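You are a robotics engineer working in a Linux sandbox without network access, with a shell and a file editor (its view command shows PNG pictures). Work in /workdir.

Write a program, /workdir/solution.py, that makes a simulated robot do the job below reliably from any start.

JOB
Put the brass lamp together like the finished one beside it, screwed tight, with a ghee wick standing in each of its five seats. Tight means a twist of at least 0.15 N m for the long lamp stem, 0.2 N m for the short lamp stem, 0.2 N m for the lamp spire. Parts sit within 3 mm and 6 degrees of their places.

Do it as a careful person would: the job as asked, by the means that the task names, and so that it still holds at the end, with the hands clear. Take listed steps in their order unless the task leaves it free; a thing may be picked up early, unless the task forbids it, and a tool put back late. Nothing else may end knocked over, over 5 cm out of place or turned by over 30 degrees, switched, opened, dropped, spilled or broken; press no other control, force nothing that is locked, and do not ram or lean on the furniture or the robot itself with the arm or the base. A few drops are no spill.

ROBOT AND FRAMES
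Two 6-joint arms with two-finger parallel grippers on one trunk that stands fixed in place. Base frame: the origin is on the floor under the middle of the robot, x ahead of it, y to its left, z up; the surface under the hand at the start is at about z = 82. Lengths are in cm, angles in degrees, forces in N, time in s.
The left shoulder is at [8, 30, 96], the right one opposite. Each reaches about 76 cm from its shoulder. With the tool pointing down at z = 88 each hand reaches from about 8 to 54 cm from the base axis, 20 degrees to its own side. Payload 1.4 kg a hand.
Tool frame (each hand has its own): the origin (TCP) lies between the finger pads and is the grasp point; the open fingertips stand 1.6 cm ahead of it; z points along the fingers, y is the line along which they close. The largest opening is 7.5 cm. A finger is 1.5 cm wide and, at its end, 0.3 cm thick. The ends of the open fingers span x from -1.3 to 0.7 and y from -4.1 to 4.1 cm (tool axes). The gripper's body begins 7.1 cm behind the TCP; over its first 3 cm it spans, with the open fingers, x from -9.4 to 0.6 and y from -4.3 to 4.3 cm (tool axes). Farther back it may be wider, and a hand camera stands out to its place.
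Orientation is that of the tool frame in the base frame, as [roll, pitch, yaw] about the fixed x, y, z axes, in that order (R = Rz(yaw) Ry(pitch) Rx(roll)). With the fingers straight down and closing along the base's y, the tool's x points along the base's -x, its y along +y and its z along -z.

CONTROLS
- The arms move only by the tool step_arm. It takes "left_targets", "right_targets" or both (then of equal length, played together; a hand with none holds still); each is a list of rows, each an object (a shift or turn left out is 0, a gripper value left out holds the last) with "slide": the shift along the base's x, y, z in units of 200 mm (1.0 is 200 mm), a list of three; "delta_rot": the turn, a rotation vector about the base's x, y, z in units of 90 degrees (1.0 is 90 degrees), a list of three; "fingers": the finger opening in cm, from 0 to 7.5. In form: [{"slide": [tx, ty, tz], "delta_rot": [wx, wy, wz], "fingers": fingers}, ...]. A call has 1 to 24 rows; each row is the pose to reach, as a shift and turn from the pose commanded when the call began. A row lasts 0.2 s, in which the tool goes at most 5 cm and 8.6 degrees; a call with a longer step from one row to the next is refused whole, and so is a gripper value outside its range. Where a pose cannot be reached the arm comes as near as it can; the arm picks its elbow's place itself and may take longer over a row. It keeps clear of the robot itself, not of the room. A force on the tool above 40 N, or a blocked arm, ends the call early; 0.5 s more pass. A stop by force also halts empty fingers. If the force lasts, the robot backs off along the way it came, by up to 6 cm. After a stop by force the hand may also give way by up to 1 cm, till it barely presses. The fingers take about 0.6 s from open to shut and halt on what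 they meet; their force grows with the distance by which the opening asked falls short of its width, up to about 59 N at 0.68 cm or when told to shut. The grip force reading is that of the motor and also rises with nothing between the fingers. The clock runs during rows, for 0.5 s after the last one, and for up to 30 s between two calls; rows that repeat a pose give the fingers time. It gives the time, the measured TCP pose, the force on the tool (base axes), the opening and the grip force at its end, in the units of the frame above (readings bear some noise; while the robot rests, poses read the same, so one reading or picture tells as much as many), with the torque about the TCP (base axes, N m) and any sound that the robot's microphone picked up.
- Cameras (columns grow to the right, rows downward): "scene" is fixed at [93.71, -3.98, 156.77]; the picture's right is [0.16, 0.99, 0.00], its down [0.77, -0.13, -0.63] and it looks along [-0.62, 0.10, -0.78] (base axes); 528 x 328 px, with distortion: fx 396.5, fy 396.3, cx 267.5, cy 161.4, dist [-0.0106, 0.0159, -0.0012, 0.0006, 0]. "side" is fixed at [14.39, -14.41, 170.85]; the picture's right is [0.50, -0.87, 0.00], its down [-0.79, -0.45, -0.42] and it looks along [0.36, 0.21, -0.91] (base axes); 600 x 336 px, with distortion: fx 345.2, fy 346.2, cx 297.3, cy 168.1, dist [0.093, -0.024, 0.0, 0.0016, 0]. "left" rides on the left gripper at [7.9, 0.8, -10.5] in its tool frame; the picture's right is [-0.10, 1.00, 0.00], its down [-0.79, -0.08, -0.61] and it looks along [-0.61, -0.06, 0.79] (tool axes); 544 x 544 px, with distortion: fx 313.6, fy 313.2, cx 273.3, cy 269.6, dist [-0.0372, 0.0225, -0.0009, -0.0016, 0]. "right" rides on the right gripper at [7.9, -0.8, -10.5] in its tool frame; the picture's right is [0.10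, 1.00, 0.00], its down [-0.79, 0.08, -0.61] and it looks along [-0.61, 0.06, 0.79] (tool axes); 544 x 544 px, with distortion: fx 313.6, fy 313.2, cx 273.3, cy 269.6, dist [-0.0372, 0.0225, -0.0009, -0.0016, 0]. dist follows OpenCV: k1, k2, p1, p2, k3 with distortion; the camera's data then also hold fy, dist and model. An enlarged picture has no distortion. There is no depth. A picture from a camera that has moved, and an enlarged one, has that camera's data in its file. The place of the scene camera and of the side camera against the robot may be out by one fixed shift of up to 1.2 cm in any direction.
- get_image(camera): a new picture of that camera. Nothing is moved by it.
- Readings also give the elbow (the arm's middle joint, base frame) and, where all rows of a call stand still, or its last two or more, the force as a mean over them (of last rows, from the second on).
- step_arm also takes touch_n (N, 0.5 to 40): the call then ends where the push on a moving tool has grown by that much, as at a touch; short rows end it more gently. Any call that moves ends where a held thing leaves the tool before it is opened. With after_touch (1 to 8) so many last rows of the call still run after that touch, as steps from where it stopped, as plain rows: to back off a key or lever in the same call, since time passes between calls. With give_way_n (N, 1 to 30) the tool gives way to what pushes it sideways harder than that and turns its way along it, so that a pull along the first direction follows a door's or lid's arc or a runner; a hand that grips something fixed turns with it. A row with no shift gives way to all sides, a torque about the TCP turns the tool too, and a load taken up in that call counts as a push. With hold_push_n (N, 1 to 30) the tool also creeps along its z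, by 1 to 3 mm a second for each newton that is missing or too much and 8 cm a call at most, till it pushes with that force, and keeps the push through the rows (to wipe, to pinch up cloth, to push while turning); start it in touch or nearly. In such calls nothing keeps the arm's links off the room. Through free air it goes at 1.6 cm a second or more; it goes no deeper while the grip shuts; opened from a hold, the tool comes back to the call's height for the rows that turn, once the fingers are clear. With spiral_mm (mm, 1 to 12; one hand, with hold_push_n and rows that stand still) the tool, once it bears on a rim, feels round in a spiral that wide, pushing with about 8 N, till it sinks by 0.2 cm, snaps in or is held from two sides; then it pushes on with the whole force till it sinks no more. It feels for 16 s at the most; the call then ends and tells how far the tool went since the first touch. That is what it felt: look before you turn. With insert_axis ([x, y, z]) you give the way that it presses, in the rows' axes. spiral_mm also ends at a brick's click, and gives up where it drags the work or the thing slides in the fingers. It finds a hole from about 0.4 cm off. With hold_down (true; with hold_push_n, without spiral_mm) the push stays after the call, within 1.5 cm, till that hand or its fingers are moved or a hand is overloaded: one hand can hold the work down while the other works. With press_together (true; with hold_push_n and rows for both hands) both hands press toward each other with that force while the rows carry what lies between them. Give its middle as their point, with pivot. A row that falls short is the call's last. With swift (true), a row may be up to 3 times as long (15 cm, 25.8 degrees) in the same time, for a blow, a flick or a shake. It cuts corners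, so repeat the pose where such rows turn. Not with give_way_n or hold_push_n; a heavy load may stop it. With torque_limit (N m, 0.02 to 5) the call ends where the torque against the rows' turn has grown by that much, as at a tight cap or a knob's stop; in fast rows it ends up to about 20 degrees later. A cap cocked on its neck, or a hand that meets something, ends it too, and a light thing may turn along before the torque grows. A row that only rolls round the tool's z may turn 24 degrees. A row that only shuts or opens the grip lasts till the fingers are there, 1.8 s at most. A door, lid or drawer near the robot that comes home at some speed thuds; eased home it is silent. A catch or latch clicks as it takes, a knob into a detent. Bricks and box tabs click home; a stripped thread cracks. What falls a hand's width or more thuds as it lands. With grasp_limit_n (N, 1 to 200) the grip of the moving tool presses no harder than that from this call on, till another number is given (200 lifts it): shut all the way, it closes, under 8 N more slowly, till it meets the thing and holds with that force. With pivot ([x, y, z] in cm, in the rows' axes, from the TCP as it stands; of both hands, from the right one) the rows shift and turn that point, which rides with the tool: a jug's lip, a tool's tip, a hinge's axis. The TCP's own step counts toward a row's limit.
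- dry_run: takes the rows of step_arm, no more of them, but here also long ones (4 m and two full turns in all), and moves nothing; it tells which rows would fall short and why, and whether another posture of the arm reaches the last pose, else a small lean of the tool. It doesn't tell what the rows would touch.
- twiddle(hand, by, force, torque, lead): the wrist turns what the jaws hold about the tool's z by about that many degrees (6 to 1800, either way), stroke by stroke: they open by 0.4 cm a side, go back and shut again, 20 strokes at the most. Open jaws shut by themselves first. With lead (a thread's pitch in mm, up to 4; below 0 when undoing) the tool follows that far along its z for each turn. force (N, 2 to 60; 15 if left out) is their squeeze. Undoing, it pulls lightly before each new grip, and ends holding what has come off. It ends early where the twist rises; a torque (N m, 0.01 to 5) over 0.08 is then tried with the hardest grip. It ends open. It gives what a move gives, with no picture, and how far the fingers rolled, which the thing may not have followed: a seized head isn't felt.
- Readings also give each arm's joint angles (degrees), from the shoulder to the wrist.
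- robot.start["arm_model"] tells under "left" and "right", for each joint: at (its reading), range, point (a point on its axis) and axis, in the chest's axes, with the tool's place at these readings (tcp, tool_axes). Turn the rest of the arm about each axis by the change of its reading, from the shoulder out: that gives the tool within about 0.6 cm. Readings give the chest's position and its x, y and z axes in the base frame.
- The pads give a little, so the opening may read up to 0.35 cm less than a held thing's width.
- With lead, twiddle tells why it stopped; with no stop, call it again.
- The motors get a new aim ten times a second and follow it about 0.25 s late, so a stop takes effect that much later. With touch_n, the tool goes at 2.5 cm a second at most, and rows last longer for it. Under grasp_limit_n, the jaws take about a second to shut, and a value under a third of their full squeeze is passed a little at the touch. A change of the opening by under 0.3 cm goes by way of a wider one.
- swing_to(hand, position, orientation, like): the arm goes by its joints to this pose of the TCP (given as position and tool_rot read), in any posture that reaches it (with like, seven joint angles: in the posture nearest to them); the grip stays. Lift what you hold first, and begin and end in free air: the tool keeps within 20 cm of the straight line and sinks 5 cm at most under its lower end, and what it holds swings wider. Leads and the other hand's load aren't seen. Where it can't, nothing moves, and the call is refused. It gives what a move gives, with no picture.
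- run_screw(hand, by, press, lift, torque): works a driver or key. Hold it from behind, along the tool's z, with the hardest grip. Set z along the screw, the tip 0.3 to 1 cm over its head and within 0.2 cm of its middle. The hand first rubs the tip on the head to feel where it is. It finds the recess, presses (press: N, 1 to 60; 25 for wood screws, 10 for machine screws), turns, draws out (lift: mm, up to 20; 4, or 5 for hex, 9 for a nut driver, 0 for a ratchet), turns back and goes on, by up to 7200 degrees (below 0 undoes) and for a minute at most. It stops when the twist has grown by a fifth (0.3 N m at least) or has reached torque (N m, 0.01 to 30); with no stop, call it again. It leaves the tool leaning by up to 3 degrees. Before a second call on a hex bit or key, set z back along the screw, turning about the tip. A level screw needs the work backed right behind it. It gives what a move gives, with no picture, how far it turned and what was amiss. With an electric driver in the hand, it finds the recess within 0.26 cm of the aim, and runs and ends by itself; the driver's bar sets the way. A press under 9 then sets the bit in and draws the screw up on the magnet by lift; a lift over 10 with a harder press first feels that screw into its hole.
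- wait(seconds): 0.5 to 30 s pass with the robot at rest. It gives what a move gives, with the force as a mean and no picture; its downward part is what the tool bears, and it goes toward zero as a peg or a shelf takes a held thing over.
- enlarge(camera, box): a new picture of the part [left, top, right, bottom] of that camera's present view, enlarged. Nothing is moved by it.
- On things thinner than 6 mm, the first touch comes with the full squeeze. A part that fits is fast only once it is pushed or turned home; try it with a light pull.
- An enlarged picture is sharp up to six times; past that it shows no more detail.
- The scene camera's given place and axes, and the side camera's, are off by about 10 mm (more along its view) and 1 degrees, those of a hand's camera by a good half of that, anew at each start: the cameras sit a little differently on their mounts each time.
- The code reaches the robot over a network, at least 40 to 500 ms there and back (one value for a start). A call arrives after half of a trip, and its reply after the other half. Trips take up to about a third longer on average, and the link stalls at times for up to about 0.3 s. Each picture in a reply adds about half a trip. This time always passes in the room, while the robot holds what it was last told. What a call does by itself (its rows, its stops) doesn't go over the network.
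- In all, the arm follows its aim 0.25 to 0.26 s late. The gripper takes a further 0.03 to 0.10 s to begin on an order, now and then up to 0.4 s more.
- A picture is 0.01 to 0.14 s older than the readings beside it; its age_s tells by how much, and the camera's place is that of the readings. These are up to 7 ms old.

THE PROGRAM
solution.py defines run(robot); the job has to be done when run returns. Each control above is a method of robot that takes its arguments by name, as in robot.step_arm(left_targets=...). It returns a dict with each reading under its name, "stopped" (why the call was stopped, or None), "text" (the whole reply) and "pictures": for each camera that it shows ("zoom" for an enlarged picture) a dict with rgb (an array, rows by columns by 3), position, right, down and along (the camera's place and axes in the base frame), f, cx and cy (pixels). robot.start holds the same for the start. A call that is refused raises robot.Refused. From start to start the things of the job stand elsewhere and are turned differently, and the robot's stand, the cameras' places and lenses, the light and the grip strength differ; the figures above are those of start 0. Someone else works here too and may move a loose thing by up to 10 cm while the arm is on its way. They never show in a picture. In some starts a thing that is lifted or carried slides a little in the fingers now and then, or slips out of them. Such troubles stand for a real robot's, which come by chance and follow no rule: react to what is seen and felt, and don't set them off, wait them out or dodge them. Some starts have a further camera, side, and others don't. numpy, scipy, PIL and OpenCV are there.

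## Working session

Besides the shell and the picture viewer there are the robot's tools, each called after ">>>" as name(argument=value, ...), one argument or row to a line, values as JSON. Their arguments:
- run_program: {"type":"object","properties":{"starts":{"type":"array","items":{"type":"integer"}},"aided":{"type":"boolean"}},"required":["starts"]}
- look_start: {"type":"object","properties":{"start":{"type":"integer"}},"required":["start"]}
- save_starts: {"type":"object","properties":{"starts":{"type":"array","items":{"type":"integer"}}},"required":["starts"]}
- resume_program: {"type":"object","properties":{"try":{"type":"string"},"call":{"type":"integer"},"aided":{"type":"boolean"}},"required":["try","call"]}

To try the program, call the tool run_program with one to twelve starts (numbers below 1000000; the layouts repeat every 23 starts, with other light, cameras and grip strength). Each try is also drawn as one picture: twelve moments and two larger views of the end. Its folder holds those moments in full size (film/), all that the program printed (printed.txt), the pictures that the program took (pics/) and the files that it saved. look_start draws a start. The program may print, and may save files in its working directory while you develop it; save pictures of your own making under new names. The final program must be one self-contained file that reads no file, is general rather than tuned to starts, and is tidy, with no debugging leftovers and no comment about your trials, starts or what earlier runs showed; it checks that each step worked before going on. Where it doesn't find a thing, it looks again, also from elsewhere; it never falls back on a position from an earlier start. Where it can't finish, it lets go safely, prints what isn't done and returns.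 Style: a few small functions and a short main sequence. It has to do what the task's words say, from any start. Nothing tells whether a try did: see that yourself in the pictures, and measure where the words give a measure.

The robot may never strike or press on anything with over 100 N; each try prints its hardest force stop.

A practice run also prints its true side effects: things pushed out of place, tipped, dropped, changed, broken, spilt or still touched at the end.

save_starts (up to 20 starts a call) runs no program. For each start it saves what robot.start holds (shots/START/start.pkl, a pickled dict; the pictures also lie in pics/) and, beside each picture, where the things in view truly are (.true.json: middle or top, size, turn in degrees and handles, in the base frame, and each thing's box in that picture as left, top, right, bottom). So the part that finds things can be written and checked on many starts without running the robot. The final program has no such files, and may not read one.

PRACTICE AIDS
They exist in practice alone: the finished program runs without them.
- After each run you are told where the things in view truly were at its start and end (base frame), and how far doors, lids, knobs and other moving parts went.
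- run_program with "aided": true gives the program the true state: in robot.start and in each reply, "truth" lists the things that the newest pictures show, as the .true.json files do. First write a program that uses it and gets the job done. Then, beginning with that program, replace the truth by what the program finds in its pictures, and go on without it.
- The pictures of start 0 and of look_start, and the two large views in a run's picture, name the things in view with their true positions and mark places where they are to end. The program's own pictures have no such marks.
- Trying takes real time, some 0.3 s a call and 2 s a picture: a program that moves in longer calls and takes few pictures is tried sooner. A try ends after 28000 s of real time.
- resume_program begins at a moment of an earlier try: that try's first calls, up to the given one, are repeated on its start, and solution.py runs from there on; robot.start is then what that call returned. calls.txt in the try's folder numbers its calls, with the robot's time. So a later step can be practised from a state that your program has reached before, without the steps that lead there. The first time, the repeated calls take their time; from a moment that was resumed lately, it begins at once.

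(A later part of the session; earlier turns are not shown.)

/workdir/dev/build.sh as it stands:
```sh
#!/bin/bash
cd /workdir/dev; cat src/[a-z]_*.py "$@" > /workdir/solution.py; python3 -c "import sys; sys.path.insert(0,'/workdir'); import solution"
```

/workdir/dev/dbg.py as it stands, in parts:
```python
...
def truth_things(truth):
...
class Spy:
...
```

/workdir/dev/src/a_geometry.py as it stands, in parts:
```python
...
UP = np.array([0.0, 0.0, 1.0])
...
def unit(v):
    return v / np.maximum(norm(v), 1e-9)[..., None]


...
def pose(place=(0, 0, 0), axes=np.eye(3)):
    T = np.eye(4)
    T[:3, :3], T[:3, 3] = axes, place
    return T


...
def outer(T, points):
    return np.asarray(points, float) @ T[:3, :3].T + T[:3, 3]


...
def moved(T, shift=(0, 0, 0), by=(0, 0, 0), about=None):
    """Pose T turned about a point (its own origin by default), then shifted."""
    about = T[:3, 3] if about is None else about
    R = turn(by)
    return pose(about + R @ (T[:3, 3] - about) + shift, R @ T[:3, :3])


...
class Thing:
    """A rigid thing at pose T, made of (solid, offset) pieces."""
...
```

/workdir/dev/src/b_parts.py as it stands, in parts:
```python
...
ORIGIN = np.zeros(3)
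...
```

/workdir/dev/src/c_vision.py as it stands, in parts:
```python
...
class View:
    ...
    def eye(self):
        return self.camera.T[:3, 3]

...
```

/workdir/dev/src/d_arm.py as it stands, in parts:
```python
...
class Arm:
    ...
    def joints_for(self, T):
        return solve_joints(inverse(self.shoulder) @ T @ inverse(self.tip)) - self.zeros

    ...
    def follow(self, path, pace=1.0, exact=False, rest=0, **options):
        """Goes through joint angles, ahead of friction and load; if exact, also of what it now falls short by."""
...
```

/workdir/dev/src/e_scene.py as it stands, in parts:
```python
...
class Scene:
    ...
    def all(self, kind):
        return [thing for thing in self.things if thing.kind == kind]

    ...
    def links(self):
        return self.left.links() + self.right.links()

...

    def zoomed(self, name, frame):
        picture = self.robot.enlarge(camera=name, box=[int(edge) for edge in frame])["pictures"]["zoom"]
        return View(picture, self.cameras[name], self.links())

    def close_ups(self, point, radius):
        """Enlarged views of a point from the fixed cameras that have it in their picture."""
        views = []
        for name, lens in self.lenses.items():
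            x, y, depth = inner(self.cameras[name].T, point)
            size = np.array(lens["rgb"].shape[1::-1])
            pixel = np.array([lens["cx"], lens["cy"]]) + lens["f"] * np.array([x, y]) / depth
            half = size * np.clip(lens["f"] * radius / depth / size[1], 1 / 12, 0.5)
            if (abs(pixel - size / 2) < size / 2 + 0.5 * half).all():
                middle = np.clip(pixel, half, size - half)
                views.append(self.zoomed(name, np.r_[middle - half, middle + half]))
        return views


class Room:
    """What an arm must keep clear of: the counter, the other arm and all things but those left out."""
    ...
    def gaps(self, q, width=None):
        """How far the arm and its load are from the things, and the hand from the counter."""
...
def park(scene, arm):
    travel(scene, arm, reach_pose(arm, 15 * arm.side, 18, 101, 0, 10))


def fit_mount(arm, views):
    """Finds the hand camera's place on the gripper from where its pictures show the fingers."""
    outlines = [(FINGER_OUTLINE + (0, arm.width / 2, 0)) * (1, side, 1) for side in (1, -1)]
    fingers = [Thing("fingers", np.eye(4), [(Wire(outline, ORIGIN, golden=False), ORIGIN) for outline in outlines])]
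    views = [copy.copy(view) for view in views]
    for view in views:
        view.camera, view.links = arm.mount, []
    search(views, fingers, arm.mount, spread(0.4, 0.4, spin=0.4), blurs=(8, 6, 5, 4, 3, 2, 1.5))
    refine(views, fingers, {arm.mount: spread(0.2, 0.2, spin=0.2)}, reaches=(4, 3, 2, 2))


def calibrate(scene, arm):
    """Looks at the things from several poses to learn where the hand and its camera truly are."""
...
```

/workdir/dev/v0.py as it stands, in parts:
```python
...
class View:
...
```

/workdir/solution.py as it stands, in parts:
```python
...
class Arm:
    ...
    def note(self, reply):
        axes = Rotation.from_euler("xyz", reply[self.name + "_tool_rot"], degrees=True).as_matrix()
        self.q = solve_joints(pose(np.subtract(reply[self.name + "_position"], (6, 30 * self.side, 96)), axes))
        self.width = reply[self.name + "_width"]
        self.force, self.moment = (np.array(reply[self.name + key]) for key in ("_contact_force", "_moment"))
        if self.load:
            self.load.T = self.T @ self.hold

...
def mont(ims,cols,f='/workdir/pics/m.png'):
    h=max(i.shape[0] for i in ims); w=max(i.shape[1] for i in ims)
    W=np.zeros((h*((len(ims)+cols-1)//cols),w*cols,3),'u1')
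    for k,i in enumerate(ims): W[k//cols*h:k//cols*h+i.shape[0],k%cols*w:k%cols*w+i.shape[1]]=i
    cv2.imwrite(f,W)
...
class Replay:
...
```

>>> resume_program(
  try="009_start14",
  call=93,
  aided=true,
)

```text
start 14: the program ran to its end; ended at 418 s after 113 calls; force stops 0; side effects: nl low is still touched; picture: runs/012_start14/film.png
truly, at the start (base frame, cm): lamp foot middle [46.4, 16.7, 84.2], turned -87.0 degrees; lamp collar middle [53.9, -14.8, 83.6], turned -3.0 degrees; oil dish middle [63.6, 2.5, 84.2], turned -97.0 degrees; ghee wick middle [42.7, 5.4, 84.5], turned 71.0 degrees; ghee wick middle [41.0, -0.4, 83.6], turned -159.0 degrees; ghee wick middle [44.0, -4.7, 84.5], turned 100.0 degrees; ghee wick middle [40.4, -9.1, 83.6], turned -13.0 degrees; ghee wick middle [47.0, -25.7, 83.6], turned -50.0 degrees; long lamp stem middle [48.2, 3.4, 87.7], turned -128.0 degrees; short lamp stem middle [60.7, 17.4, 86.3], turned -6.0 degrees; lamp spire middle [60.5, -10.2, 86.4], turned 89.0 degrees; finished brass lamp middle [58.9, 35.7, 95.1], turned -115.0 degrees; onion middle [58.0, -53.0, 85.9], turned -90.0 degrees; lamp board middle [56.5, -6.0, 82.4], turned -90.0 degrees; ginger root middle [51.0, -59.0, 83.4], turned -10.0 degrees; garlic bulb middle [61.0, -60.0, 84.6], turned -50.0 degrees
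truly, at the end (base frame, cm): lamp foot middle [53.1, 12.5, 84.2], turned -112.0 degrees; lamp collar middle [53.9, -14.8, 83.6], turned -3.0 degrees; oil dish middle [63.6, 2.5, 84.2], turned -98.0 degrees; ghee wick middle [42.7, 5.4, 84.5], turned 71.0 degrees; ghee wick middle [41.0, -0.4, 83.6], turned -159.0 degrees; ghee wick middle [44.0, -4.7, 84.5], turned 100.0 degrees; ghee wick middle [40.4, -9.1, 83.6], turned -13.0 degrees; ghee wick middle [47.0, -25.7, 83.6], turned -50.0 degrees; long lamp stem middle [53.1, 12.5, 90.1], turned -84.0 degrees; short lamp stem middle [60.7, 17.4, 86.3], turned -6.0 degrees; lamp spire middle [60.5, -10.2, 86.4], turned 89.0 degrees; lamp board middle [56.5, -6.0, 82.4], turned -90.0 degrees; finished brass lamp middle [58.9, 35.7, 95.1], turned -115.0 degrees; right burner knob middle [81.6, 5.9, 87.3], turned to 0.0 degrees (shut 0.0, open 180.0); lighter button middle [86.7, 21.8, 91.6], slid to -0.0 (shut 0.0, open 1.4); gas lighter middle [95.5, 21.1, 91.5], turned -94.0 degrees
truly, parts that move: right burner knob turns from 0 (shut) to 180 (open) degrees: 0 at the start, 0 to 0 on the way, 0 at the end; lighter button slides from 0 (shut) to 14 (open) mm: -0 at the start, -0 to -0 on the way, -0 at the end
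] f [-6.   0.6 -0.4] [ 0.18 -0.4   0.08] dz [ 0.02  0.01 -0.09] rel 333.0 85.5 foot ([47.1, 16.3, 84.3], -84.0, 1)
3 0 f0 [ 7.3 -4.1  3.2] f [-7.3 -0.8  2.4] [ 0.29 -0.49  0.08] dz [-0.02 -0.03 -0.08] rel 219.0 85.5 foot ([47.6, 15.8, 84.2], -79.0, 0)
10 0 f0 [0.7 0.3 9.5] f [-7.1  1.2  9.5] [ 0.19 -0.58  0.1 ] dz [-0.46  0.3  -0.24] rel 111.0 85.4 foot ([47.7, 15.8, 84.2], -79.0, 0)
20 0.2 f0 [-0.9 -0.1 18.5] f [-5.4  1.4 18.9] [ 0.12 -0.51  0.1 ] dz [-0.59  0.39 -0.43] rel 1.0 85.3 foot ([47.8, 15.6, 84.2], -79.0, 0)
3 0 f0 [-4.1  5.1  0.8] f [-7.   0.3  1.8] [ 0.29 -0.55  0.08] dz [ 0.07 -0.   -0.18] rel 245.0 85.3 foot ([48.3, 15.1, 84.2], -73.0, 1)
20 0 f0 [ 1.7 -1.  19.8] f [-5.2  1.9 19.4] [ 0.02 -0.4   0.06] dz [-0.58  0.43 -0.41] rel 137.0 85.2 foot ([48.4, 15.0, 84.2], -73.0, 0)
[55] STOPPED stopped in row 15 (left hand): the torque grew by the amount asked; the commanded pose is now the measured one
20 0.2 f0 [ 2.8 -2.4 19.8] f [0.6 0.4 1.4] [ 0.08  0.03 -0.05] dz [-0.35  0.22  0.  ] rel 56.0 85.2 foot ([48.6, 14.9, 84.2], -72.0, 0)
[63] STOPPED stopped in row 6 (left hand): the torque grew by the amount asked; the commanded pose is now the measured one
20 0.2 f0 [ 1.4 -3.1 20.2] f [-1.2  0.8 -0.5] [ 0.04 -0.02  0.03] dz [ 0.02  0.13 -0.12] rel 35.0 85.2 foot ([48.6, 14.9, 84.2], -72.0, 0)
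0 0 f0 [0.5 0.9 1.8] f [-3.1 -2.7  0.4] [0.02 0.32 0.16] dz [-0.42 -0.32 -0.04] rel 33.0 85.2 foot ([48.6, 14.2, 84.2], -180.0, 0)
10 0 f0 [-2.   0.7 10.2] f [-3.4 -2.3  9.5] [ 0.   -0.03  0.39] dz [-0.17 -0.51 -0.23] rel 28.0 85.2 foot ([48.9, 13.3, 84.2], 77.0, 0)
20 0 f0 [ 0.4  0.  18.4] f [-1.1 -1.6 18.3] [ 0.   -0.08  0.52] dz [ 1.12 -0.07 -0.6 ] rel 27.0 85.2 foot ([50.6, 12.8, 84.2], -24.0, 0)
[95] STOPPED stopped in row 2 (left hand): the torque grew by the amount asked; the commanded pose is now the measured one
20 0.25 f0 [ 1.6 -0.3 20.7] f [-6.6  5.4 -0.7] [-0.02 -0.29 -0.19] dz [-0.06  0.41 -0.21] rel 28.0 85.2 foot ([50.6, 13.1, 84.2], -25.0, 0)
[103] STOPPED stopped in row 24 (left hand): the arm was blocked; the commanded pose is now the measured one
28 0 f0 [-1.6  1.3 25.3] f [ 1.3 -0.5  1.4] [ 0.03 -0.16  0.06] dz [ 2.07 -0.47 -0.91] rel 28.0 85.2 foot ([53.0, 12.3, 84.2], -112.0, 0)
[111] STOPPED stopped in row 5 (left hand): the torque grew by the amount asked; the commanded pose is now the measured one
28 0.3 f0 [ 1.4 -3.2 29. ] f [-4.8  3.1  1.2] [ 0.18  0.24 -0.08] dz [ 0.3   0.32 -0.57] rel 28.0 85.2 foot ([53.1, 12.5, 84.2], -112.0, 0)
```

```bash
cd /workdir/dev; python3 - <<'E'
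p='src/e_scene.py'; s=open(p).read()
i=s.index('    def zoomed(');j=s.index('    def close_ups(')
s=s[:i]+'''    def enlarged(self, name, frame):
        return self.robot.enlarge(camera=name, box=[round(edge) for edge in frame])["pictures"]["zoom"]

    def mosaic(self, name):
        """A fixed camera's whole view, pieced together from nine enlargements."""
        lens = self.lenses[name]
        size = np.array(lens["rgb"].shape[1::-1])
        whole = {key: 3 * lens[key] + (key != "f") for key in ("f", "cx", "cy")}
        whole["rgb"] = cv2.resize(lens["rgb"], None, fx=3, fy=3)
        for corner in itertools.product((0, 0.325, 0.65), repeat=2):
            tile = self.enlarged(name, np.r_[size * corner, size * corner + size * 0.35])
            scale = whole["f"] / tile["f"]
            shift = [whole[key] - scale * tile[key] for key in ("cx", "cy")]
            cv2.warpAffine(tile["rgb"], np.c_[scale * np.eye(2), shift], (3 * size).tolist(), whole["rgb"],
                           borderMode=cv2.BORDER_TRANSPARENT)
        return View(whole, self.cameras[name], self.links())

'''+s[j:]
s=s.replace("views.append(self.zoomed(name, np.r_[middle - half, middle + half]))","views.append(View(self.enlarged(name, np.r_[middle - half, middle + half]), self.cameras[name], self.links()))")
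s=s.replace('''def fit_mount(''','''def leave_start(scene, arm):
    """Lifts the hand over the parts, first stepping out from under the finished lamp's dish if need be."""
    room, start = Room(scene, arm), arm.T
    palm = outer(start, (-4, 0, -8))
    away = sum((unit((palm - lamp.place) * [1, 1, 0]) for lamp in scene.all("finished lamp")), ORIGIN)
    for step in range(7):
        if min(room.gaps(arm.joints_for(moved(start, step * away + rise * UP)))[0] for rise in range(0, 10, 2)) > 1.2:
            break
    arm.follow([arm.joints_for(moved(start, step * away + rise * UP)) for rise in (0.3, 4, 8)], pace=0.5)


def fit_mount(''')
open(p,'w').write(s)
E
cat > exp4.py <<'E'

def run(robot):
    robot=Spy(robot); scene=Scene(robot); th=truth_things(robot.start['truth'])
    scene.things=[t for t in th if t.kind=='finished lamp']; scene.board=([t for t in th if t.kind=='board']+[Thing('board',pose([41.5,-1,82]))])[0]
    for a in scene.arms:
        leave_start(scene,a); park(scene,a)
    for n in scene.cameras: scene.mosaic(n)
    robot.get_image(camera='scene')
    scene.things=[t for t in th if t.kind!='board']
    for a in scene.arms: print('%.1f'%calibrate(scene,a)[0],end=' '); park(scene,a)
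    print(list(scene.cameras))
E
./build.sh dbg.py exp4.py
```

```text
(no output)
```

>>> run_program(
  starts=[24,26,27,28,29,32,35,39,40,42,44,45],
  aided=true,
)

```text
start 24: the program ran to its end; ended at 56 s after 41 calls; force stops 0; side effects: none; picture: runs/013_start24/film.png
truly, at the start (base frame, cm): lamp foot middle [43.1, 27.1, 84.2], turned 31.0 degrees; lamp collar middle [42.5, -9.0, 83.6], turned -90.0 degrees; oil dish middle [45.9, 2.8, 84.2], turned -70.0 degrees; ghee wick middle [31.6, 8.0, 84.5], turned -125.0 degrees; ghee wick middle [30.0, 4.0, 84.5], turned -90.0 degrees; ghee wick middle [24.4, -0.9, 82.8], turned -70.0 degrees; ghee wick middle [32.2, -7.2, 84.5], turned -117.0 degrees; ghee wick middle [42.9, -17.5, 83.6], turned -73.0 degrees; long lamp stem middle [51.5, -9.8, 87.7], turned -90.0 degrees; short lamp stem middle [23.8, 6.2, 86.3], turned -31.0 degrees; lamp spire middle [29.2, 16.9, 85.5], turned 87.0 degrees; onion middle [43.0, -48.0, 85.9], turned -90.0 degrees; finished brass lamp middle [41.7, 50.0, 95.1], turned -65.0 degrees; milk pan middle [65.0, -29.0, 86.9], turned -110.0 degrees; left burner knob middle [66.6, 42.0, 87.3], turned to 0.0 degrees (shut 0.0, open 180.0); lamp board middle [41.5, -1.0, 82.4], turned -90.0 degrees
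truly, at the end (base frame, cm): lamp foot middle [43.1, 27.1, 84.2], turned 31.0 degrees; lamp collar middle [42.5, -9.0, 83.6], turned -90.0 degrees; oil dish middle [45.9, 2.8, 84.2], turned -70.0 degrees; ghee wick middle [31.6, 8.0, 84.5], turned -125.0 degrees; ghee wick middle [30.0, 4.0, 84.5], turned -90.0 degrees; ghee wick middle [24.4, -0.9, 82.8], turned -70.0 degrees; ghee wick middle [32.2, -7.2, 84.5], turned -117.0 degrees; ghee wick middle [42.9, -17.5, 83.6], turned -73.0 degrees; long lamp stem middle [51.5, -9.8, 87.7], turned -90.0 degrees; short lamp stem middle [23.8, 6.2, 86.3], turned -31.0 degrees; lamp spire middle [29.2, 16.9, 85.5], turned 87.0 degrees; finished brass lamp middle [41.7, 50.0, 95.1], turned -65.0 degrees; onion middle [43.0, -48.0, 85.9], turned -90.0 degrees; ginger root middle [36.0, -54.0, 83.4], turned -10.0 degrees; garlic bulb middle [46.0, -55.0, 84.6], turned -50.0 degrees; lamp board middle [41.5, -1.0, 82.4], turned -90.0 degrees
truly, parts that move: left burner knob turns from 0 (shut) to 180 (open) degrees: 0 at the start, 0 to 0 on the way, 0 at the end; right burner knob turns from 0 (shut) to 180 (open) degrees: 0 at the start, 0 to 0 on the way, 0 at the end
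1.4 1.5 ['scene', 'side']

start 26: the program ran to its end; ended at 37 s after 41 calls; force stops 0; side effects: none; picture: runs/013_start26/film.png
truly, at the start (base frame, cm): lamp foot middle [53.4, 27.0, 84.2], turned 113.0 degrees; lamp collar middle [52.5, -9.0, 83.6], turned -90.0 degrees; oil dish middle [58.2, 5.8, 84.2], turned -9.0 degrees; ghee wick middle [41.1, 11.3, 84.5], turned -130.0 degrees; ghee wick middle [40.0, 4.0, 84.5], turned -90.0 degrees; ghee wick middle [44.4, 2.2, 84.5], turned 68.0 degrees; ghee wick middle [34.1, -4.4, 82.8], turned 140.0 degrees; ghee wick middle [46.2, -21.2, 83.6], turned -103.0 degrees; long lamp stem middle [73.9, -6.3, 83.6], turned 44.0 degrees; short lamp stem middle [41.4, 23.2, 86.3], turned -5.0 degrees; lamp spire middle [39.2, 16.5, 85.5], turned -146.0 degrees; onion middle [53.0, -48.0, 85.9], turned -90.0 degrees; finished brass lamp middle [54.7, 50.0, 95.1], turned -79.0 degrees; ginger root middle [46.0, -54.0, 83.4], turned -10.0 degrees; garlic bulb middle [56.0, -55.0, 84.6], turned -50.0 degrees; lamp board middle [51.5, -1.0, 82.4], turned -90.0 degrees
truly, at the end (base frame, cm): lamp foot middle [53.4, 27.0, 84.2], turned 113.0 degrees; lamp collar middle [52.5, -9.0, 83.6], turned -90.0 degrees; oil dish middle [58.2, 5.8, 84.2], turned -9.0 degrees; ghee wick middle [41.1, 11.3, 84.5], turned -130.0 degrees; ghee wick middle [40.0, 4.0, 84.5], turned -90.0 degrees; ghee wick middle [44.4, 2.2, 84.5], turned 68.0 degrees; ghee wick middle [34.1, -4.4, 82.8], turned 140.0 degrees; ghee wick middle [46.2, -21.2, 83.6], turned -103.0 degrees; long lamp stem middle [73.9, -6.3, 83.6], turned 44.0 degrees; short lamp stem middle [41.4, 23.2, 86.3], turned -5.0 degrees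; lamp spire middle [39.2, 16.5, 85.5], turned -146.0 degrees; ginger root middle [46.0, -54.0, 83.4], turned -10.0 degrees; finished brass lamp middle [54.7, 50.0, 95.1], turned -79.0 degrees; onion middle [53.0, -48.0, 85.9], turned -90.0 degrees; garlic bulb middle [56.0, -55.0, 84.6], turned -50.0 degrees
0.9 1.2 ['scene', 'side']

start 27: the program ran to its end; ended at 49 s after 41 calls; force stops 0; side effects: none; picture: runs/013_start27/film.png
truly, at the start (base frame, cm): lamp foot middle [47.4, 19.1, 84.2], turned -10.0 degrees; lamp collar middle [47.5, -14.0, 83.6], turned -90.0 degrees; oil dish middle [50.9, -2.2, 84.2], turned -70.0 degrees; ghee wick middle [29.1, 4.3, 82.8], turned -24.0 degrees; ghee wick middle [35.0, -1.0, 84.5], turned -90.0 degrees; ghee wick middle [31.2, -3.1, 83.6], turned -155.0 degrees; ghee wick middle [30.9, -11.8, 83.9], turned 70.0 degrees; ghee wick middle [33.6, -17.9, 84.5], turned 175.0 degrees; long lamp stem middle [56.5, -14.8, 87.7], turned -90.0 degrees; short lamp stem middle [36.6, 10.6, 86.3], turned -96.0 degrees; lamp spire middle [41.0, 2.0, 86.4], turned -90.0 degrees; finished brass lamp middle [51.0, 45.3, 95.1], turned -93.0 degrees; onion middle [48.0, -53.0, 85.9], turned -90.0 degrees; lamp board middle [46.5, -6.0, 82.4], turned -90.0 degrees; ginger root middle [41.0, -59.0, 83.4], turned -10.0 degrees; milk pan middle [70.0, -34.0, 86.9], turned -110.0 degrees
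truly, at the end (base frame, cm): lamp foot middle [47.4, 19.1, 84.2], turned -10.0 degrees; lamp collar middle [47.5, -14.0, 83.6], turned -90.0 degrees; oil dish middle [50.9, -2.2, 84.2], turned -70.0 degrees; ghee wick middle [29.1, 4.3, 82.8], turned -24.0 degrees; ghee wick middle [35.0, -1.0, 84.5], turned -90.0 degrees; ghee wick middle [31.2, -3.1, 83.6], turned -155.0 degrees; ghee wick middle [30.9, -11.8, 83.9], turned 70.0 degrees; ghee wick middle [33.6, -17.9, 84.5], turned 175.0 degrees; long lamp stem middle [56.5, -14.8, 87.7], turned -90.0 degrees; short lamp stem middle [36.6, 10.6, 86.3], turned -96.0 degrees; lamp spire middle [41.0, 2.0, 86.4], turned -90.0 degrees; finished brass lamp middle [51.0, 45.3, 95.1], turned -93.0 degrees; onion middle [48.0, -53.0, 85.9], turned -90.0 degrees; ginger root middle [41.0, -59.0, 83.4], turned -10.0 degrees; garlic bulb middle [51.0, -60.0, 84.6], turned -50.0 degrees; lamp board middle [46.5, -6.0, 82.4], turned -90.0 degrees
1.3 1.6 ['scene', 'side']

start 28: the program crashed; ended at 2 s after 1 calls; force stops 0; side effects: none; picture: runs/013_start28/film.png
truly, at the start (base frame, cm): lamp foot middle [53.6, 20.7, 84.2], turned 27.0 degrees; lamp collar middle [47.5, -14.0, 83.6], turned -90.0 degrees; oil dish middle [53.1, -0.8, 84.2], turned -86.0 degrees; ghee wick middle [31.4, 10.0, 83.6], turned -162.0 degrees; ghee wick middle [39.0, 10.1, 83.6], turned -145.0 degrees; ghee wick middle [30.7, -3.0, 83.6], turned -7.0 degrees; ghee wick middle [38.5, -11.1, 84.5], turned 159.0 degrees; ghee wick middle [41.0, -17.4, 84.5], turned -27.0 degrees; long lamp stem middle [38.6, -4.0, 87.7], turned 139.0 degrees; short lamp stem middle [33.7, 24.6, 86.3], turned 118.0 degrees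; lamp spire middle [41.9, 26.4, 85.5], turned -95.0 degrees; finished brass lamp middle [50.8, 40.0, 95.1], turned -75.0 degrees; left burner knob middle [71.6, 37.0, 87.3], turned to 0.0 degrees (shut 0.0, open 180.0); onion middle [48.0, -53.0, 85.9], turned -90.0 degrees; lamp board middle [46.5, -6.0, 82.4], turned -90.0 degrees; lighter button middle [76.7, 21.8, 91.6], slid to -0.0 (shut 0.0, open 1.4)
truly, at the end (base frame, cm): lamp foot middle [53.6, 20.7, 84.2], turned 27.0 degrees; lamp collar middle [47.5, -14.0, 83.6], turned -90.0 degrees; oil dish middle [53.1, -0.8, 84.2], turned -86.0 degrees; ghee wick middle [31.4, 10.0, 83.6], turned -162.0 degrees; ghee wick middle [39.0, 10.1, 83.6], turned -145.0 degrees; ghee wick middle [30.7, -3.0, 83.6], turned -7.0 degrees; ghee wick middle [38.5, -11.1, 84.5], turned 159.0 degrees; ghee wick middle [41.0, -17.4, 84.5], turned -27.0 degrees; long lamp stem middle [38.6, -4.0, 87.7], turned 139.0 degrees; short lamp stem middle [33.7, 24.6, 86.3], turned 118.0 degrees; lamp spire middle [41.9, 26.4, 85.5], turned -95.0 degrees; finished brass lamp middle [50.8, 40.0, 95.1], turned -75.0 degrees; left burner knob middle [71.6, 37.0, 87.3], turned to 0.0 degrees (shut 0.0, open 180.0); onion middle [48.0, -53.0, 85.9], turned -90.0 degrees; lighter button middle [76.7, 21.8, 91.6], slid to -0.0 (shut 0.0, open 1.4); lamp board middle [46.5, -6.0, 82.4], turned -90.0 degrees
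truly, parts that move: left burner knob turns from 0 (shut) to 180 (open) degrees: 0 at the start, 0 to 0 on the way, 0 at the end; lighter button slides from 0 (shut) to 14 (open) mm: -0 at the start, -0 to -0 on the way, -0 at the end
Traceback (most recent call last):
  File "solution.py", line 817, in run
    leave_start(scene,a); park(scene,a)
                          ~~~~^^^^^^^^^
  File "solution.py", line 697, in park
    travel(scene, arm, reach_pose(arm, 15 * arm.side, 18, 101, 0, 10))
    ~~~~~~^^^^^^^^^^^^^^^^^^^^^^^^^^^^^^^^^^^^^^^^^^^^^^^^^^^^^^^^^^^^
  File "solution.py", line 688, in travel
    raise Trouble(f"the {arm.name} arm has no clear way")
<run_path>.Trouble: the left arm has no clear way

start 29: the program ran to its end; ended at 39 s after 41 calls; force stops 0; side effects: none; picture: runs/013_start29/film.png
truly, at the start (base frame, cm): lamp foot middle [52.6, 18.3, 84.2], turned -179.0 degrees; lamp collar middle [57.5, -14.0, 83.6], turned -90.0 degrees; oil dish middle [60.9, -2.2, 84.2], turned -70.0 degrees; ghee wick middle [42.6, 23.6, 83.6], turned 114.0 degrees; ghee wick middle [41.8, 18.3, 83.6], turned 166.0 degrees; ghee wick middle [45.0, -6.0, 84.5], turned -90.0 degrees; ghee wick middle [40.6, -9.7, 83.6], turned 34.0 degrees; ghee wick middle [45.0, -16.0, 84.5], turned -90.0 degrees; long lamp stem middle [66.5, -14.8, 87.7], turned -90.0 degrees; short lamp stem middle [38.4, -3.1, 86.3], turned 6.0 degrees; lamp spire middle [46.0, 12.7, 83.6], turned 6.0 degrees; finished brass lamp middle [58.5, 43.4, 95.1], turned -94.0 degrees; onion middle [58.0, -53.0, 85.9], turned -90.0 degrees; lamp board middle [56.5, -6.0, 82.4], turned -90.0 degrees; ginger root middle [51.0, -59.0, 83.4], turned -10.0 degrees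; garlic bulb middle [61.0, -60.0, 84.6], turned -50.0 degrees
truly, at the end (base frame, cm): lamp foot middle [52.6, 18.3, 84.2], turned -179.0 degrees; lamp collar middle [57.5, -14.0, 83.6], turned -90.0 degrees; oil dish middle [60.9, -2.2, 84.2], turned -70.0 degrees; ghee wick middle [42.6, 23.6, 83.6], turned 114.0 degrees; ghee wick middle [41.8, 18.3, 83.6], turned 166.0 degrees; ghee wick middle [45.0, -6.0, 84.5], turned -90.0 degrees; ghee wick middle [40.6, -9.7, 83.6], turned 34.0 degrees; ghee wick middle [45.0, -16.0, 84.5], turned -90.0 degrees; long lamp stem middle [66.5, -14.8, 87.7], turned -90.0 degrees; short lamp stem middle [38.4, -3.1, 86.3], turned 6.0 degrees; lamp spire middle [46.0, 12.7, 83.6], turned 6.0 degrees; finished brass lamp middle [58.5, 43.4, 95.1], turned -94.0 degrees; ginger root middle [51.0, -59.0, 83.4], turned -10.0 degrees; onion middle [58.0, -53.0, 85.9], turned -90.0 degrees
1.0 1.0 ['scene', 'side']

start 32: the program ran to its end; ended at 52 s after 41 calls; force stops 0; side effects: none; picture: runs/013_start32/film.png
truly, at the start (base frame, cm): lamp foot middle [54.7, 23.3, 84.2], turned 128.0 degrees; lamp collar middle [52.5, -9.0, 83.6], turned -90.0 degrees; oil dish middle [55.9, 2.8, 84.2], turned -70.0 degrees; ghee wick middle [40.9, 19.4, 83.6], turned -98.0 degrees; ghee wick middle [34.9, 6.0, 83.1], turned 91.0 degrees; ghee wick middle [34.7, -0.8, 83.6], turned -51.0 degrees; ghee wick middle [41.0, -9.1, 84.5], turned -62.0 degrees; ghee wick middle [42.4, -16.9, 82.8], turned -26.0 degrees; long lamp stem middle [61.5, -9.8, 87.7], turned -90.0 degrees; short lamp stem middle [40.1, 28.0, 86.3], turned -175.0 degrees; lamp spire middle [42.5, 7.9, 86.4], turned -96.0 degrees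; finished brass lamp middle [49.5, 43.2, 95.1], turned -115.0 degrees; onion middle [53.0, -48.0, 85.9], turned -90.0 degrees; ginger root middle [46.0, -54.0, 83.4], turned -10.0 degrees; garlic bulb middle [56.0, -55.0, 84.6], turned -50.0 degrees; lamp board middle [51.5, -1.0, 82.4], turned -90.0 degrees
truly, at the end (base frame, cm): lamp foot middle [54.7, 23.3, 84.2], turned 128.0 degrees; lamp collar middle [52.5, -9.0, 83.6], turned -90.0 degrees; oil dish middle [55.9, 2.8, 84.2], turned -70.0 degrees; ghee wick middle [40.9, 19.4, 83.6], turned -98.0 degrees; ghee wick middle [34.9, 6.0, 83.1], turned 91.0 degrees; ghee wick middle [34.7, -0.8, 83.6], turned -51.0 degrees; ghee wick middle [41.0, -9.1, 84.5], turned -62.0 degrees; ghee wick middle [42.4, -16.9, 82.8], turned -26.0 degrees; long lamp stem middle [61.5, -9.8, 87.7], turned -90.0 degrees; short lamp stem middle [40.1, 28.0, 86.3], turned -175.0 degrees; lamp spire middle [42.5, 7.9, 86.4], turned -96.0 degrees; finished brass lamp middle [49.5, 43.2, 95.1], turned -115.0 degrees; ginger root middle [46.0, -54.0, 83.4], turned -10.0 degrees; onion middle [53.0, -48.0, 85.9], turned -90.0 degrees; garlic bulb middle [56.0, -55.0, 84.6], turned -50.0 degrees
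1.5 2.0 ['scene', 'side']

start 35: the program ran to its end; ended at 49 s after 41 calls; force stops 0; side effects: none; picture: runs/013_start35/film.png
truly, at the start (base frame, cm): lamp foot middle [46.8, 23.8, 84.2], turned 4.0 degrees; lamp collar middle [53.3, -8.1, 83.6], turned -93.0 degrees; oil dish middle [57.1, 3.5, 84.2], turned -73.0 degrees; ghee wick middle [35.0, 13.9, 83.6], turned -126.0 degrees; ghee wick middle [40.1, 7.7, 84.5], turned -57.0 degrees; ghee wick middle [34.8, 3.6, 83.6], turned -42.0 degrees; ghee wick middle [35.4, -8.2, 82.8], turned -154.0 degrees; ghee wick middle [38.5, -16.4, 83.6], turned 18.0 degrees; long lamp stem middle [44.3, -23.0, 83.6], turned -163.0 degrees; short lamp stem middle [37.0, 21.8, 86.3], turned 16.0 degrees; lamp spire middle [58.0, 20.7, 85.5], turned -96.0 degrees; finished brass lamp middle [56.2, 43.3, 95.1], turned -56.0 degrees; onion middle [53.0, -48.0, 85.9], turned -90.0 degrees; ginger root middle [46.0, -54.0, 83.4], turned -10.0 degrees; garlic bulb middle [56.0, -55.0, 84.6], turned -50.0 degrees; lamp board middle [52.6, -0.1, 82.4], turned -93.0 degrees
truly, at the end (base frame, cm): lamp foot middle [46.8, 23.8, 84.2], turned 4.0 degrees; lamp collar middle [53.3, -8.1, 83.6], turned -93.0 degrees; oil dish middle [57.1, 3.5, 84.2], turned -73.0 degrees; ghee wick middle [35.0, 13.9, 83.6], turned -126.0 degrees; ghee wick middle [40.1, 7.7, 84.5], turned -57.0 degrees; ghee wick middle [34.8, 3.6, 83.6], turned -42.0 degrees; ghee wick middle [35.4, -8.2, 82.8], turned -154.0 degrees; ghee wick middle [38.5, -16.4, 83.6], turned 18.0 degrees; long lamp stem middle [44.3, -23.0, 83.6], turned -163.0 degrees; short lamp stem middle [37.0, 21.8, 86.3], turned 16.0 degrees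; lamp spire middle [58.0, 20.7, 85.5], turned -96.0 degrees; ginger root middle [46.0, -54.0, 83.4], turned -10.0 degrees; finished brass lamp middle [56.2, 43.3, 95.1], turned -56.0 degrees; onion middle [53.0, -48.0, 85.9], turned -90.0 degrees; garlic bulb middle [56.0, -55.0, 84.6], turned -50.0 degrees
1.7 1.3 ['scene', 'side']

start 39: the program ran to its end; ended at 41 s after 41 calls; force stops 0; side effects: none; picture: runs/013_start39/film.png
truly, at the start (base frame, cm): lamp foot middle [52.5, 26.8, 84.2], turned 102.0 degrees; lamp collar middle [51.3, -6.7, 83.6], turned -91.0 degrees; oil dish middle [56.4, 8.0, 84.2], turned -2.0 degrees; ghee wick middle [37.5, 7.5, 84.5], turned -18.0 degrees; ghee wick middle [35.2, 0.8, 83.6], turned -180.0 degrees; ghee wick middle [39.0, 1.6, 84.5], turned -91.0 degrees; ghee wick middle [40.3, -2.5, 84.5], turned -31.0 degrees; ghee wick middle [50.6, -12.8, 83.9], turned -16.0 degrees; long lamp stem middle [62.4, -4.1, 87.7], turned -173.0 degrees; short lamp stem middle [41.6, 30.2, 86.3], turned -175.0 degrees; lamp spire middle [36.4, 17.9, 85.5], turned 8.0 degrees; onion middle [53.0, -48.0, 85.9], turned -90.0 degrees; finished brass lamp middle [53.3, 47.2, 95.1], turned -62.0 degrees; ginger root middle [46.0, -54.0, 83.4], turned -10.0 degrees; garlic bulb middle [56.0, -55.0, 84.6], turned -50.0 degrees; lamp board middle [50.5, 1.3, 82.4], turned -91.0 degrees
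truly, at the end (base frame, cm): lamp foot middle [52.5, 26.8, 84.2], turned 102.0 degrees; lamp collar middle [51.3, -6.7, 83.6], turned -91.0 degrees; oil dish middle [56.4, 8.0, 84.2], turned -2.0 degrees; ghee wick middle [37.5, 7.5, 84.5], turned -18.0 degrees; ghee wick middle [35.2, 0.8, 83.6], turned -180.0 degrees; ghee wick middle [39.0, 1.6, 84.5], turned -91.0 degrees; ghee wick middle [40.3, -2.5, 84.5], turned -31.0 degrees; ghee wick middle [50.6, -12.8, 83.9], turned -16.0 degrees; long lamp stem middle [62.4, -4.1, 87.7], turned -173.0 degrees; short lamp stem middle [41.6, 30.2, 86.3], turned -175.0 degrees; lamp spire middle [36.4, 17.9, 85.5], turned 8.0 degrees; finished brass lamp middle [53.3, 47.2, 95.1], turned -62.0 degrees; ginger root middle [46.0, -54.0, 83.4], turned -10.0 degrees; onion middle [53.0, -48.0, 85.9], turned -90.0 degrees; garlic bulb middle [56.0, -55.0, 84.6], turned -50.0 degrees
0.8 1.9 ['scene', 'side']

start 40: the program ran to its end; ended at 43 s after 41 calls; force stops 0; side effects: none; picture: runs/013_start40/film.png
truly, at the start (base frame, cm): lamp foot middle [51.0, 21.4, 84.2], turned -34.0 degrees; lamp collar middle [52.5, -19.0, 83.6], turned -90.0 degrees; oil dish middle [59.6, -4.4, 84.2], turned -155.0 degrees; ghee wick middle [37.8, -3.3, 84.5], turned -17.0 degrees; ghee wick middle [35.3, -6.9, 83.1], turned -77.0 degrees; ghee wick middle [40.0, -11.0, 84.5], turned -90.0 degrees; ghee wick middle [40.0, -16.0, 84.5], turned -90.0 degrees; ghee wick middle [38.4, -29.0, 83.6], turned -15.0 degrees; long lamp stem middle [46.1, -23.0, 87.7], turned 82.0 degrees; short lamp stem middle [34.9, -16.5, 86.3], turned -39.0 degrees; lamp spire middle [45.7, 5.4, 85.5], turned 149.0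 degrees; finished brass lamp middle [51.2, 41.2, 95.1], turned -70.0 degrees; lamp board middle [51.5, -11.0, 82.4], turned -90.0 degrees; onion middle [53.0, -58.0, 85.9], turned -90.0 degrees; ginger root middle [46.0, -64.0, 83.4], turned -10.0 degrees; left burner knob middle [76.6, 32.0, 87.3], turned to 0.0 degrees (shut 0.0, open 180.0)
truly, at the end (base frame, cm): lamp foot middle [51.0, 21.4, 84.2], turned -34.0 degrees; lamp collar middle [52.5, -19.0, 83.6], turned -90.0 degrees; oil dish middle [59.6, -4.4, 84.2], turned -155.0 degrees; ghee wick middle [37.8, -3.3, 84.5], turned -17.0 degrees; ghee wick middle [35.3, -6.9, 83.1], turned -77.0 degrees; ghee wick middle [40.0, -11.0, 84.5], turned -90.0 degrees; ghee wick middle [40.0, -16.0, 84.5], turned -90.0 degrees; ghee wick middle [38.4, -29.0, 83.6], turned -15.0 degrees; long lamp stem middle [46.1, -23.0, 87.7], turned 82.0 degrees; short lamp stem middle [34.9, -16.5, 86.3], turned -39.0 degrees; lamp spire middle [45.7, 5.4, 85.5], turned 149.0 degrees; finished brass lamp middle [51.2, 41.2, 95.1], turned -70.0 degrees; onion middle [53.0, -58.0, 85.9], turned -90.0 degrees; lamp board middle [51.5, -11.0, 82.4], turned -90.0 degrees; ginger root middle [46.0, -64.0, 83.4], turned -10.0 degrees
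truly, parts that move: left burner knob turns from 0 (shut) to 180 (open) degrees: 0 at the start, 0 to 0 on the way, 0 at the end
3.4 1.1 ['scene', 'side']

start 42: the program ran to its end; ended at 59 s after 41 calls; force stops 0; side effects: none; picture: runs/013_start42/film.png
truly, at the start (base frame, cm): lamp foot middle [47.4, 36.9, 84.2], turned 46.0 degrees; lamp collar middle [53.4, 3.1, 83.6], turned -93.0 degrees; oil dish middle [57.4, 14.7, 84.2], turned -73.0 degrees; ghee wick middle [35.2, 27.0, 83.6], turned 165.0 degrees; ghee wick middle [39.8, 22.0, 84.5], turned 6.0 degrees; ghee wick middle [33.8, 8.2, 83.6], turned 31.0 degrees; ghee wick middle [35.9, 2.7, 83.6], turned 2.0 degrees; ghee wick middle [41.2, -7.3, 83.6], turned -164.0 degrees; long lamp stem middle [62.4, 1.8, 87.7], turned -93.0 degrees; short lamp stem middle [43.0, 8.1, 87.2], turned 14.0 degrees; lamp spire middle [47.8, 19.5, 86.4], turned -93.0 degrees; onion middle [53.0, -38.0, 85.9], turned -90.0 degrees; ginger root middle [46.0, -44.0, 83.4], turned -10.0 degrees; garlic bulb middle [56.0, -45.0, 84.6], turned -50.0 degrees; lamp board middle [52.9, 11.2, 82.4], turned -93.0 degrees; finished brass lamp middle [56.1, 55.9, 95.1], turned -89.0 degrees
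truly, at the end (base frame, cm): lamp foot middle [47.4, 36.9, 84.2], turned 46.0 degrees; lamp collar middle [53.4, 3.1, 83.6], turned -93.0 degrees; oil dish middle [57.4, 14.7, 84.2], turned -73.0 degrees; ghee wick middle [35.2, 27.0, 83.6], turned 165.0 degrees; ghee wick middle [39.8, 22.0, 84.5], turned 6.0 degrees; ghee wick middle [33.8, 8.2, 83.6], turned 31.0 degrees; ghee wick middle [35.9, 2.7, 83.6], turned 2.0 degrees; ghee wick middle [41.2, -7.3, 83.6], turned -164.0 degrees; long lamp stem middle [62.4, 1.8, 87.7], turned -93.0 degrees; short lamp stem middle [43.0, 8.1, 87.2], turned 14.0 degrees; lamp spire middle [47.8, 19.5, 86.4], turned -93.0 degrees; ginger root middle [46.0, -44.0, 83.4], turned -10.0 degrees; onion middle [53.0, -38.0, 85.9], turned -90.0 degrees; garlic bulb middle [56.0, -45.0, 84.6], turned -50.0 degrees; finished brass lamp middle [56.1, 55.9, 95.1], turned -89.0 degrees; lamp board middle [52.9, 11.2, 82.4], turned -93.0 degrees
1.2 11.0 ['scene', 'side']

start 44: the program ran to its end; ended at 50 s after 41 calls; force stops 0; side effects: none; picture: runs/013_start44/film.png
truly, at the start (base frame, cm): lamp foot middle [40.7, 21.6, 84.2], turned 144.0 degrees; lamp collar middle [47.5, -14.0, 83.6], turned -90.0 degrees; oil dish middle [55.3, 0.3, 84.2], turned 94.0 degrees; ghee wick middle [36.8, 10.8, 83.6], turned -7.0 degrees; ghee wick middle [38.5, 2.2, 84.5], turned -12.0 degrees; ghee wick middle [35.0, -6.0, 84.5], turned -90.0 degrees; ghee wick middle [38.1, -13.6, 84.5], turned 119.0 degrees; ghee wick middle [30.6, -24.4, 83.6], turned 57.0 degrees; long lamp stem middle [59.1, -14.1, 87.7], turned 101.0 degrees; short lamp stem middle [41.0, -6.5, 87.2], turned -90.0 degrees; lamp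 spire middle [33.1, 4.2, 86.4], turned 75.0 degrees; finished brass lamp middle [49.5, 39.3, 95.1], turned -88.0 degrees; onion middle [48.0, -53.0, 85.9], turned -90.0 degrees; lamp board middle [46.5, -6.0, 82.4], turned -90.0 degrees; ginger root middle [41.0, -59.0, 83.4], turned -10.0 degrees; garlic bulb middle [51.0, -60.0, 84.6], turned -50.0 degrees
truly, at the end (base frame, cm): lamp foot middle [40.7, 21.6, 84.2], turned 144.0 degrees; lamp collar middle [47.5, -14.0, 83.6], turned -90.0 degrees; oil dish middle [55.3, 0.3, 84.2], turned 94.0 degrees; ghee wick middle [36.8, 10.8, 83.6], turned -7.0 degrees; ghee wick middle [38.5, 2.2, 84.5], turned -12.0 degrees; ghee wick middle [35.0, -6.0, 84.5], turned -90.0 degrees; ghee wick middle [38.1, -13.6, 84.5], turned 119.0 degrees; ghee wick middle [30.6, -24.4, 83.6], turned 57.0 degrees; long lamp stem middle [59.1, -14.1, 87.7], turned 101.0 degrees; short lamp stem middle [41.0, -6.5, 87.2], turned -90.0 degrees; lamp spire middle [33.1, 4.2, 86.4], turned 75.0 degrees; finished brass lamp middle [49.5, 39.3, 95.1], turned -88.0 degrees; onion middle [48.0, -53.0, 85.9], turned -90.0 degrees; ginger root middle [41.0, -59.0, 83.4], turned -10.0 degrees; garlic bulb middle [51.0, -60.0, 84.6], turned -50.0 degrees; lamp board middle [46.5, -6.0, 82.4], turned -90.0 degrees
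1.4 1.5 ['scene', 'side']

start 45: the program ran to its end; ended at 43 s after 41 calls; force stops 0; side effects: none; picture: runs/013_start45/film.png
truly, at the start (base frame, cm): lamp foot middle [50.7, 15.3, 84.2], turned -46.0 degrees; lamp collar middle [47.5, -19.0, 83.6], turned -90.0 degrees; oil dish middle [53.9, -3.2, 84.2], turned -174.0 degrees; ghee wick middle [35.0, -1.0, 84.5], turned -90.0 degrees; ghee wick middle [33.9, -4.8, 84.5], turned -49.0 degrees; ghee wick middle [29.6, -11.1, 82.8], turned -111.0 degrees; ghee wick middle [41.8, -17.7, 84.5], turned -63.0 degrees; ghee wick middle [50.5, -35.4, 83.6], turned -85.0 degrees; long lamp stem middle [55.8, -17.3, 87.7], turned 75.0 degrees; short lamp stem middle [28.9, 13.7, 86.3], turned -142.0 degrees; lamp spire middle [36.7, 12.4, 85.5], turned -111.0 degrees; finished brass lamp middle [45.6, 36.6, 95.1], turned -97.0 degrees; lamp board middle [46.5, -11.0, 82.4], turned -90.0 degrees; onion middle [48.0, -58.0, 85.9], turned -90.0 degrees; milk pan middle [70.0, -39.0, 86.9], turned -110.0 degrees; left burner knob middle [71.6, 32.0, 87.3], turned to 0.0 degrees (shut 0.0, open 180.0)
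truly, at the end (base frame, cm): lamp foot middle [50.7, 15.3, 84.2], turned -46.0 degrees; lamp collar middle [47.5, -19.0, 83.6], turned -90.0 degrees; oil dish middle [53.9, -3.2, 84.2], turned -174.0 degrees; ghee wick middle [35.0, -1.0, 84.5], turned -90.0 degrees; ghee wick middle [33.9, -4.8, 84.5], turned -49.0 degrees; ghee wick middle [29.6, -11.1, 82.8], turned -111.0 degrees; ghee wick middle [41.8, -17.7, 84.5], turned -63.0 degrees; ghee wick middle [50.5, -35.4, 83.6], turned -85.0 degrees; long lamp stem middle [55.8, -17.3, 87.7], turned 75.0 degrees; short lamp stem middle [28.9, 13.7, 86.3], turned -142.0 degrees; lamp spire middle [36.7, 12.4, 85.5], turned -111.0 degrees; finished brass lamp middle [45.6, 36.6, 95.1], turned -97.0 degrees; onion middle [48.0, -58.0, 85.9], turned -90.0 degrees; lamp board middle [46.5, -11.0, 82.4], turned -90.0 degrees; ginger root middle [41.0, -64.0, 83.4], turned -10.0 degrees; garlic bulb middle [51.0, -65.0, 84.6], turned -50.0 degrees
truly, parts that move: left burner knob turns from 0 (shut) to 180 (open) degrees: 0 at the start, 0 to 0 on the way, 0 at the end; right burner knob turns from 0 (shut) to 180 (open) degrees: 0 at the start, 0 to 0 on the way, 0 at the end
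0.9 1.5 ['scene', 'side']
```

```bash
cd /workdir; python3 - <<'E'
from solution import *
ims=[]
for s in (24,26,27,35,42,45):
    r=Replay(f'013_start{s}'); sc=Scene(r); r.i=[n for n,k,a in r.log].index('enlarge')-1
    for a in sc.arms: a.note(r.log[r.i][2])
    if s==24: print(r.log[r.i+1][1],{k:(v.shape if k=='rgb' else v) for k,v in r.log[r.i+1][2]['pictures']['zoom'].items()})
    for n in sc.cameras:
        v=sc.mosaic(n); ims.append(cv2.resize(v.rgb[...,::-1],(500,300),interpolation=cv2.INTER_AREA)); print(s,n,v.size,v.f)
        if s==26: cv2.imwrite(f'pics/mos_{n}.png',v.rgb[...,::-1])
mont(ims,4)
E
```

```text
{'camera': 'scene', 'box': [0, 0, 185, 115]} {'position': array([ 92.56,  11.19, 148.25]), 'right': array([-0.07,  1.  ,  0.  ]), 'down': array([ 0.67,  0.04, -0.74]), 'along': array([-0.74, -0.05, -0.67]), 'f': 1249.2, 'cx': 762.8, 'cy': 459.7, 'age_s': 0.122, 'rgb': (328, 528, 3)}
24 scene [1584  984] 1317.6
24 side [1800 1008] 1141.1999999999998
26 scene [1584  984] 971.6999999999999
26 side [1800 1008] 1317.3000000000002
27 scene [1584  984] 1317.6
27 side [1800 1008] 1059.6
35 scene [1584  984] 1193.1
35 side [1800 1008] 1253.1
42 scene [1584  984] 1174.5
42 side [1800 1008] 1317.3000000000002
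45 scene [1584  984] 1137.9
45 side [1800 1008] 1317.3000000000002
```

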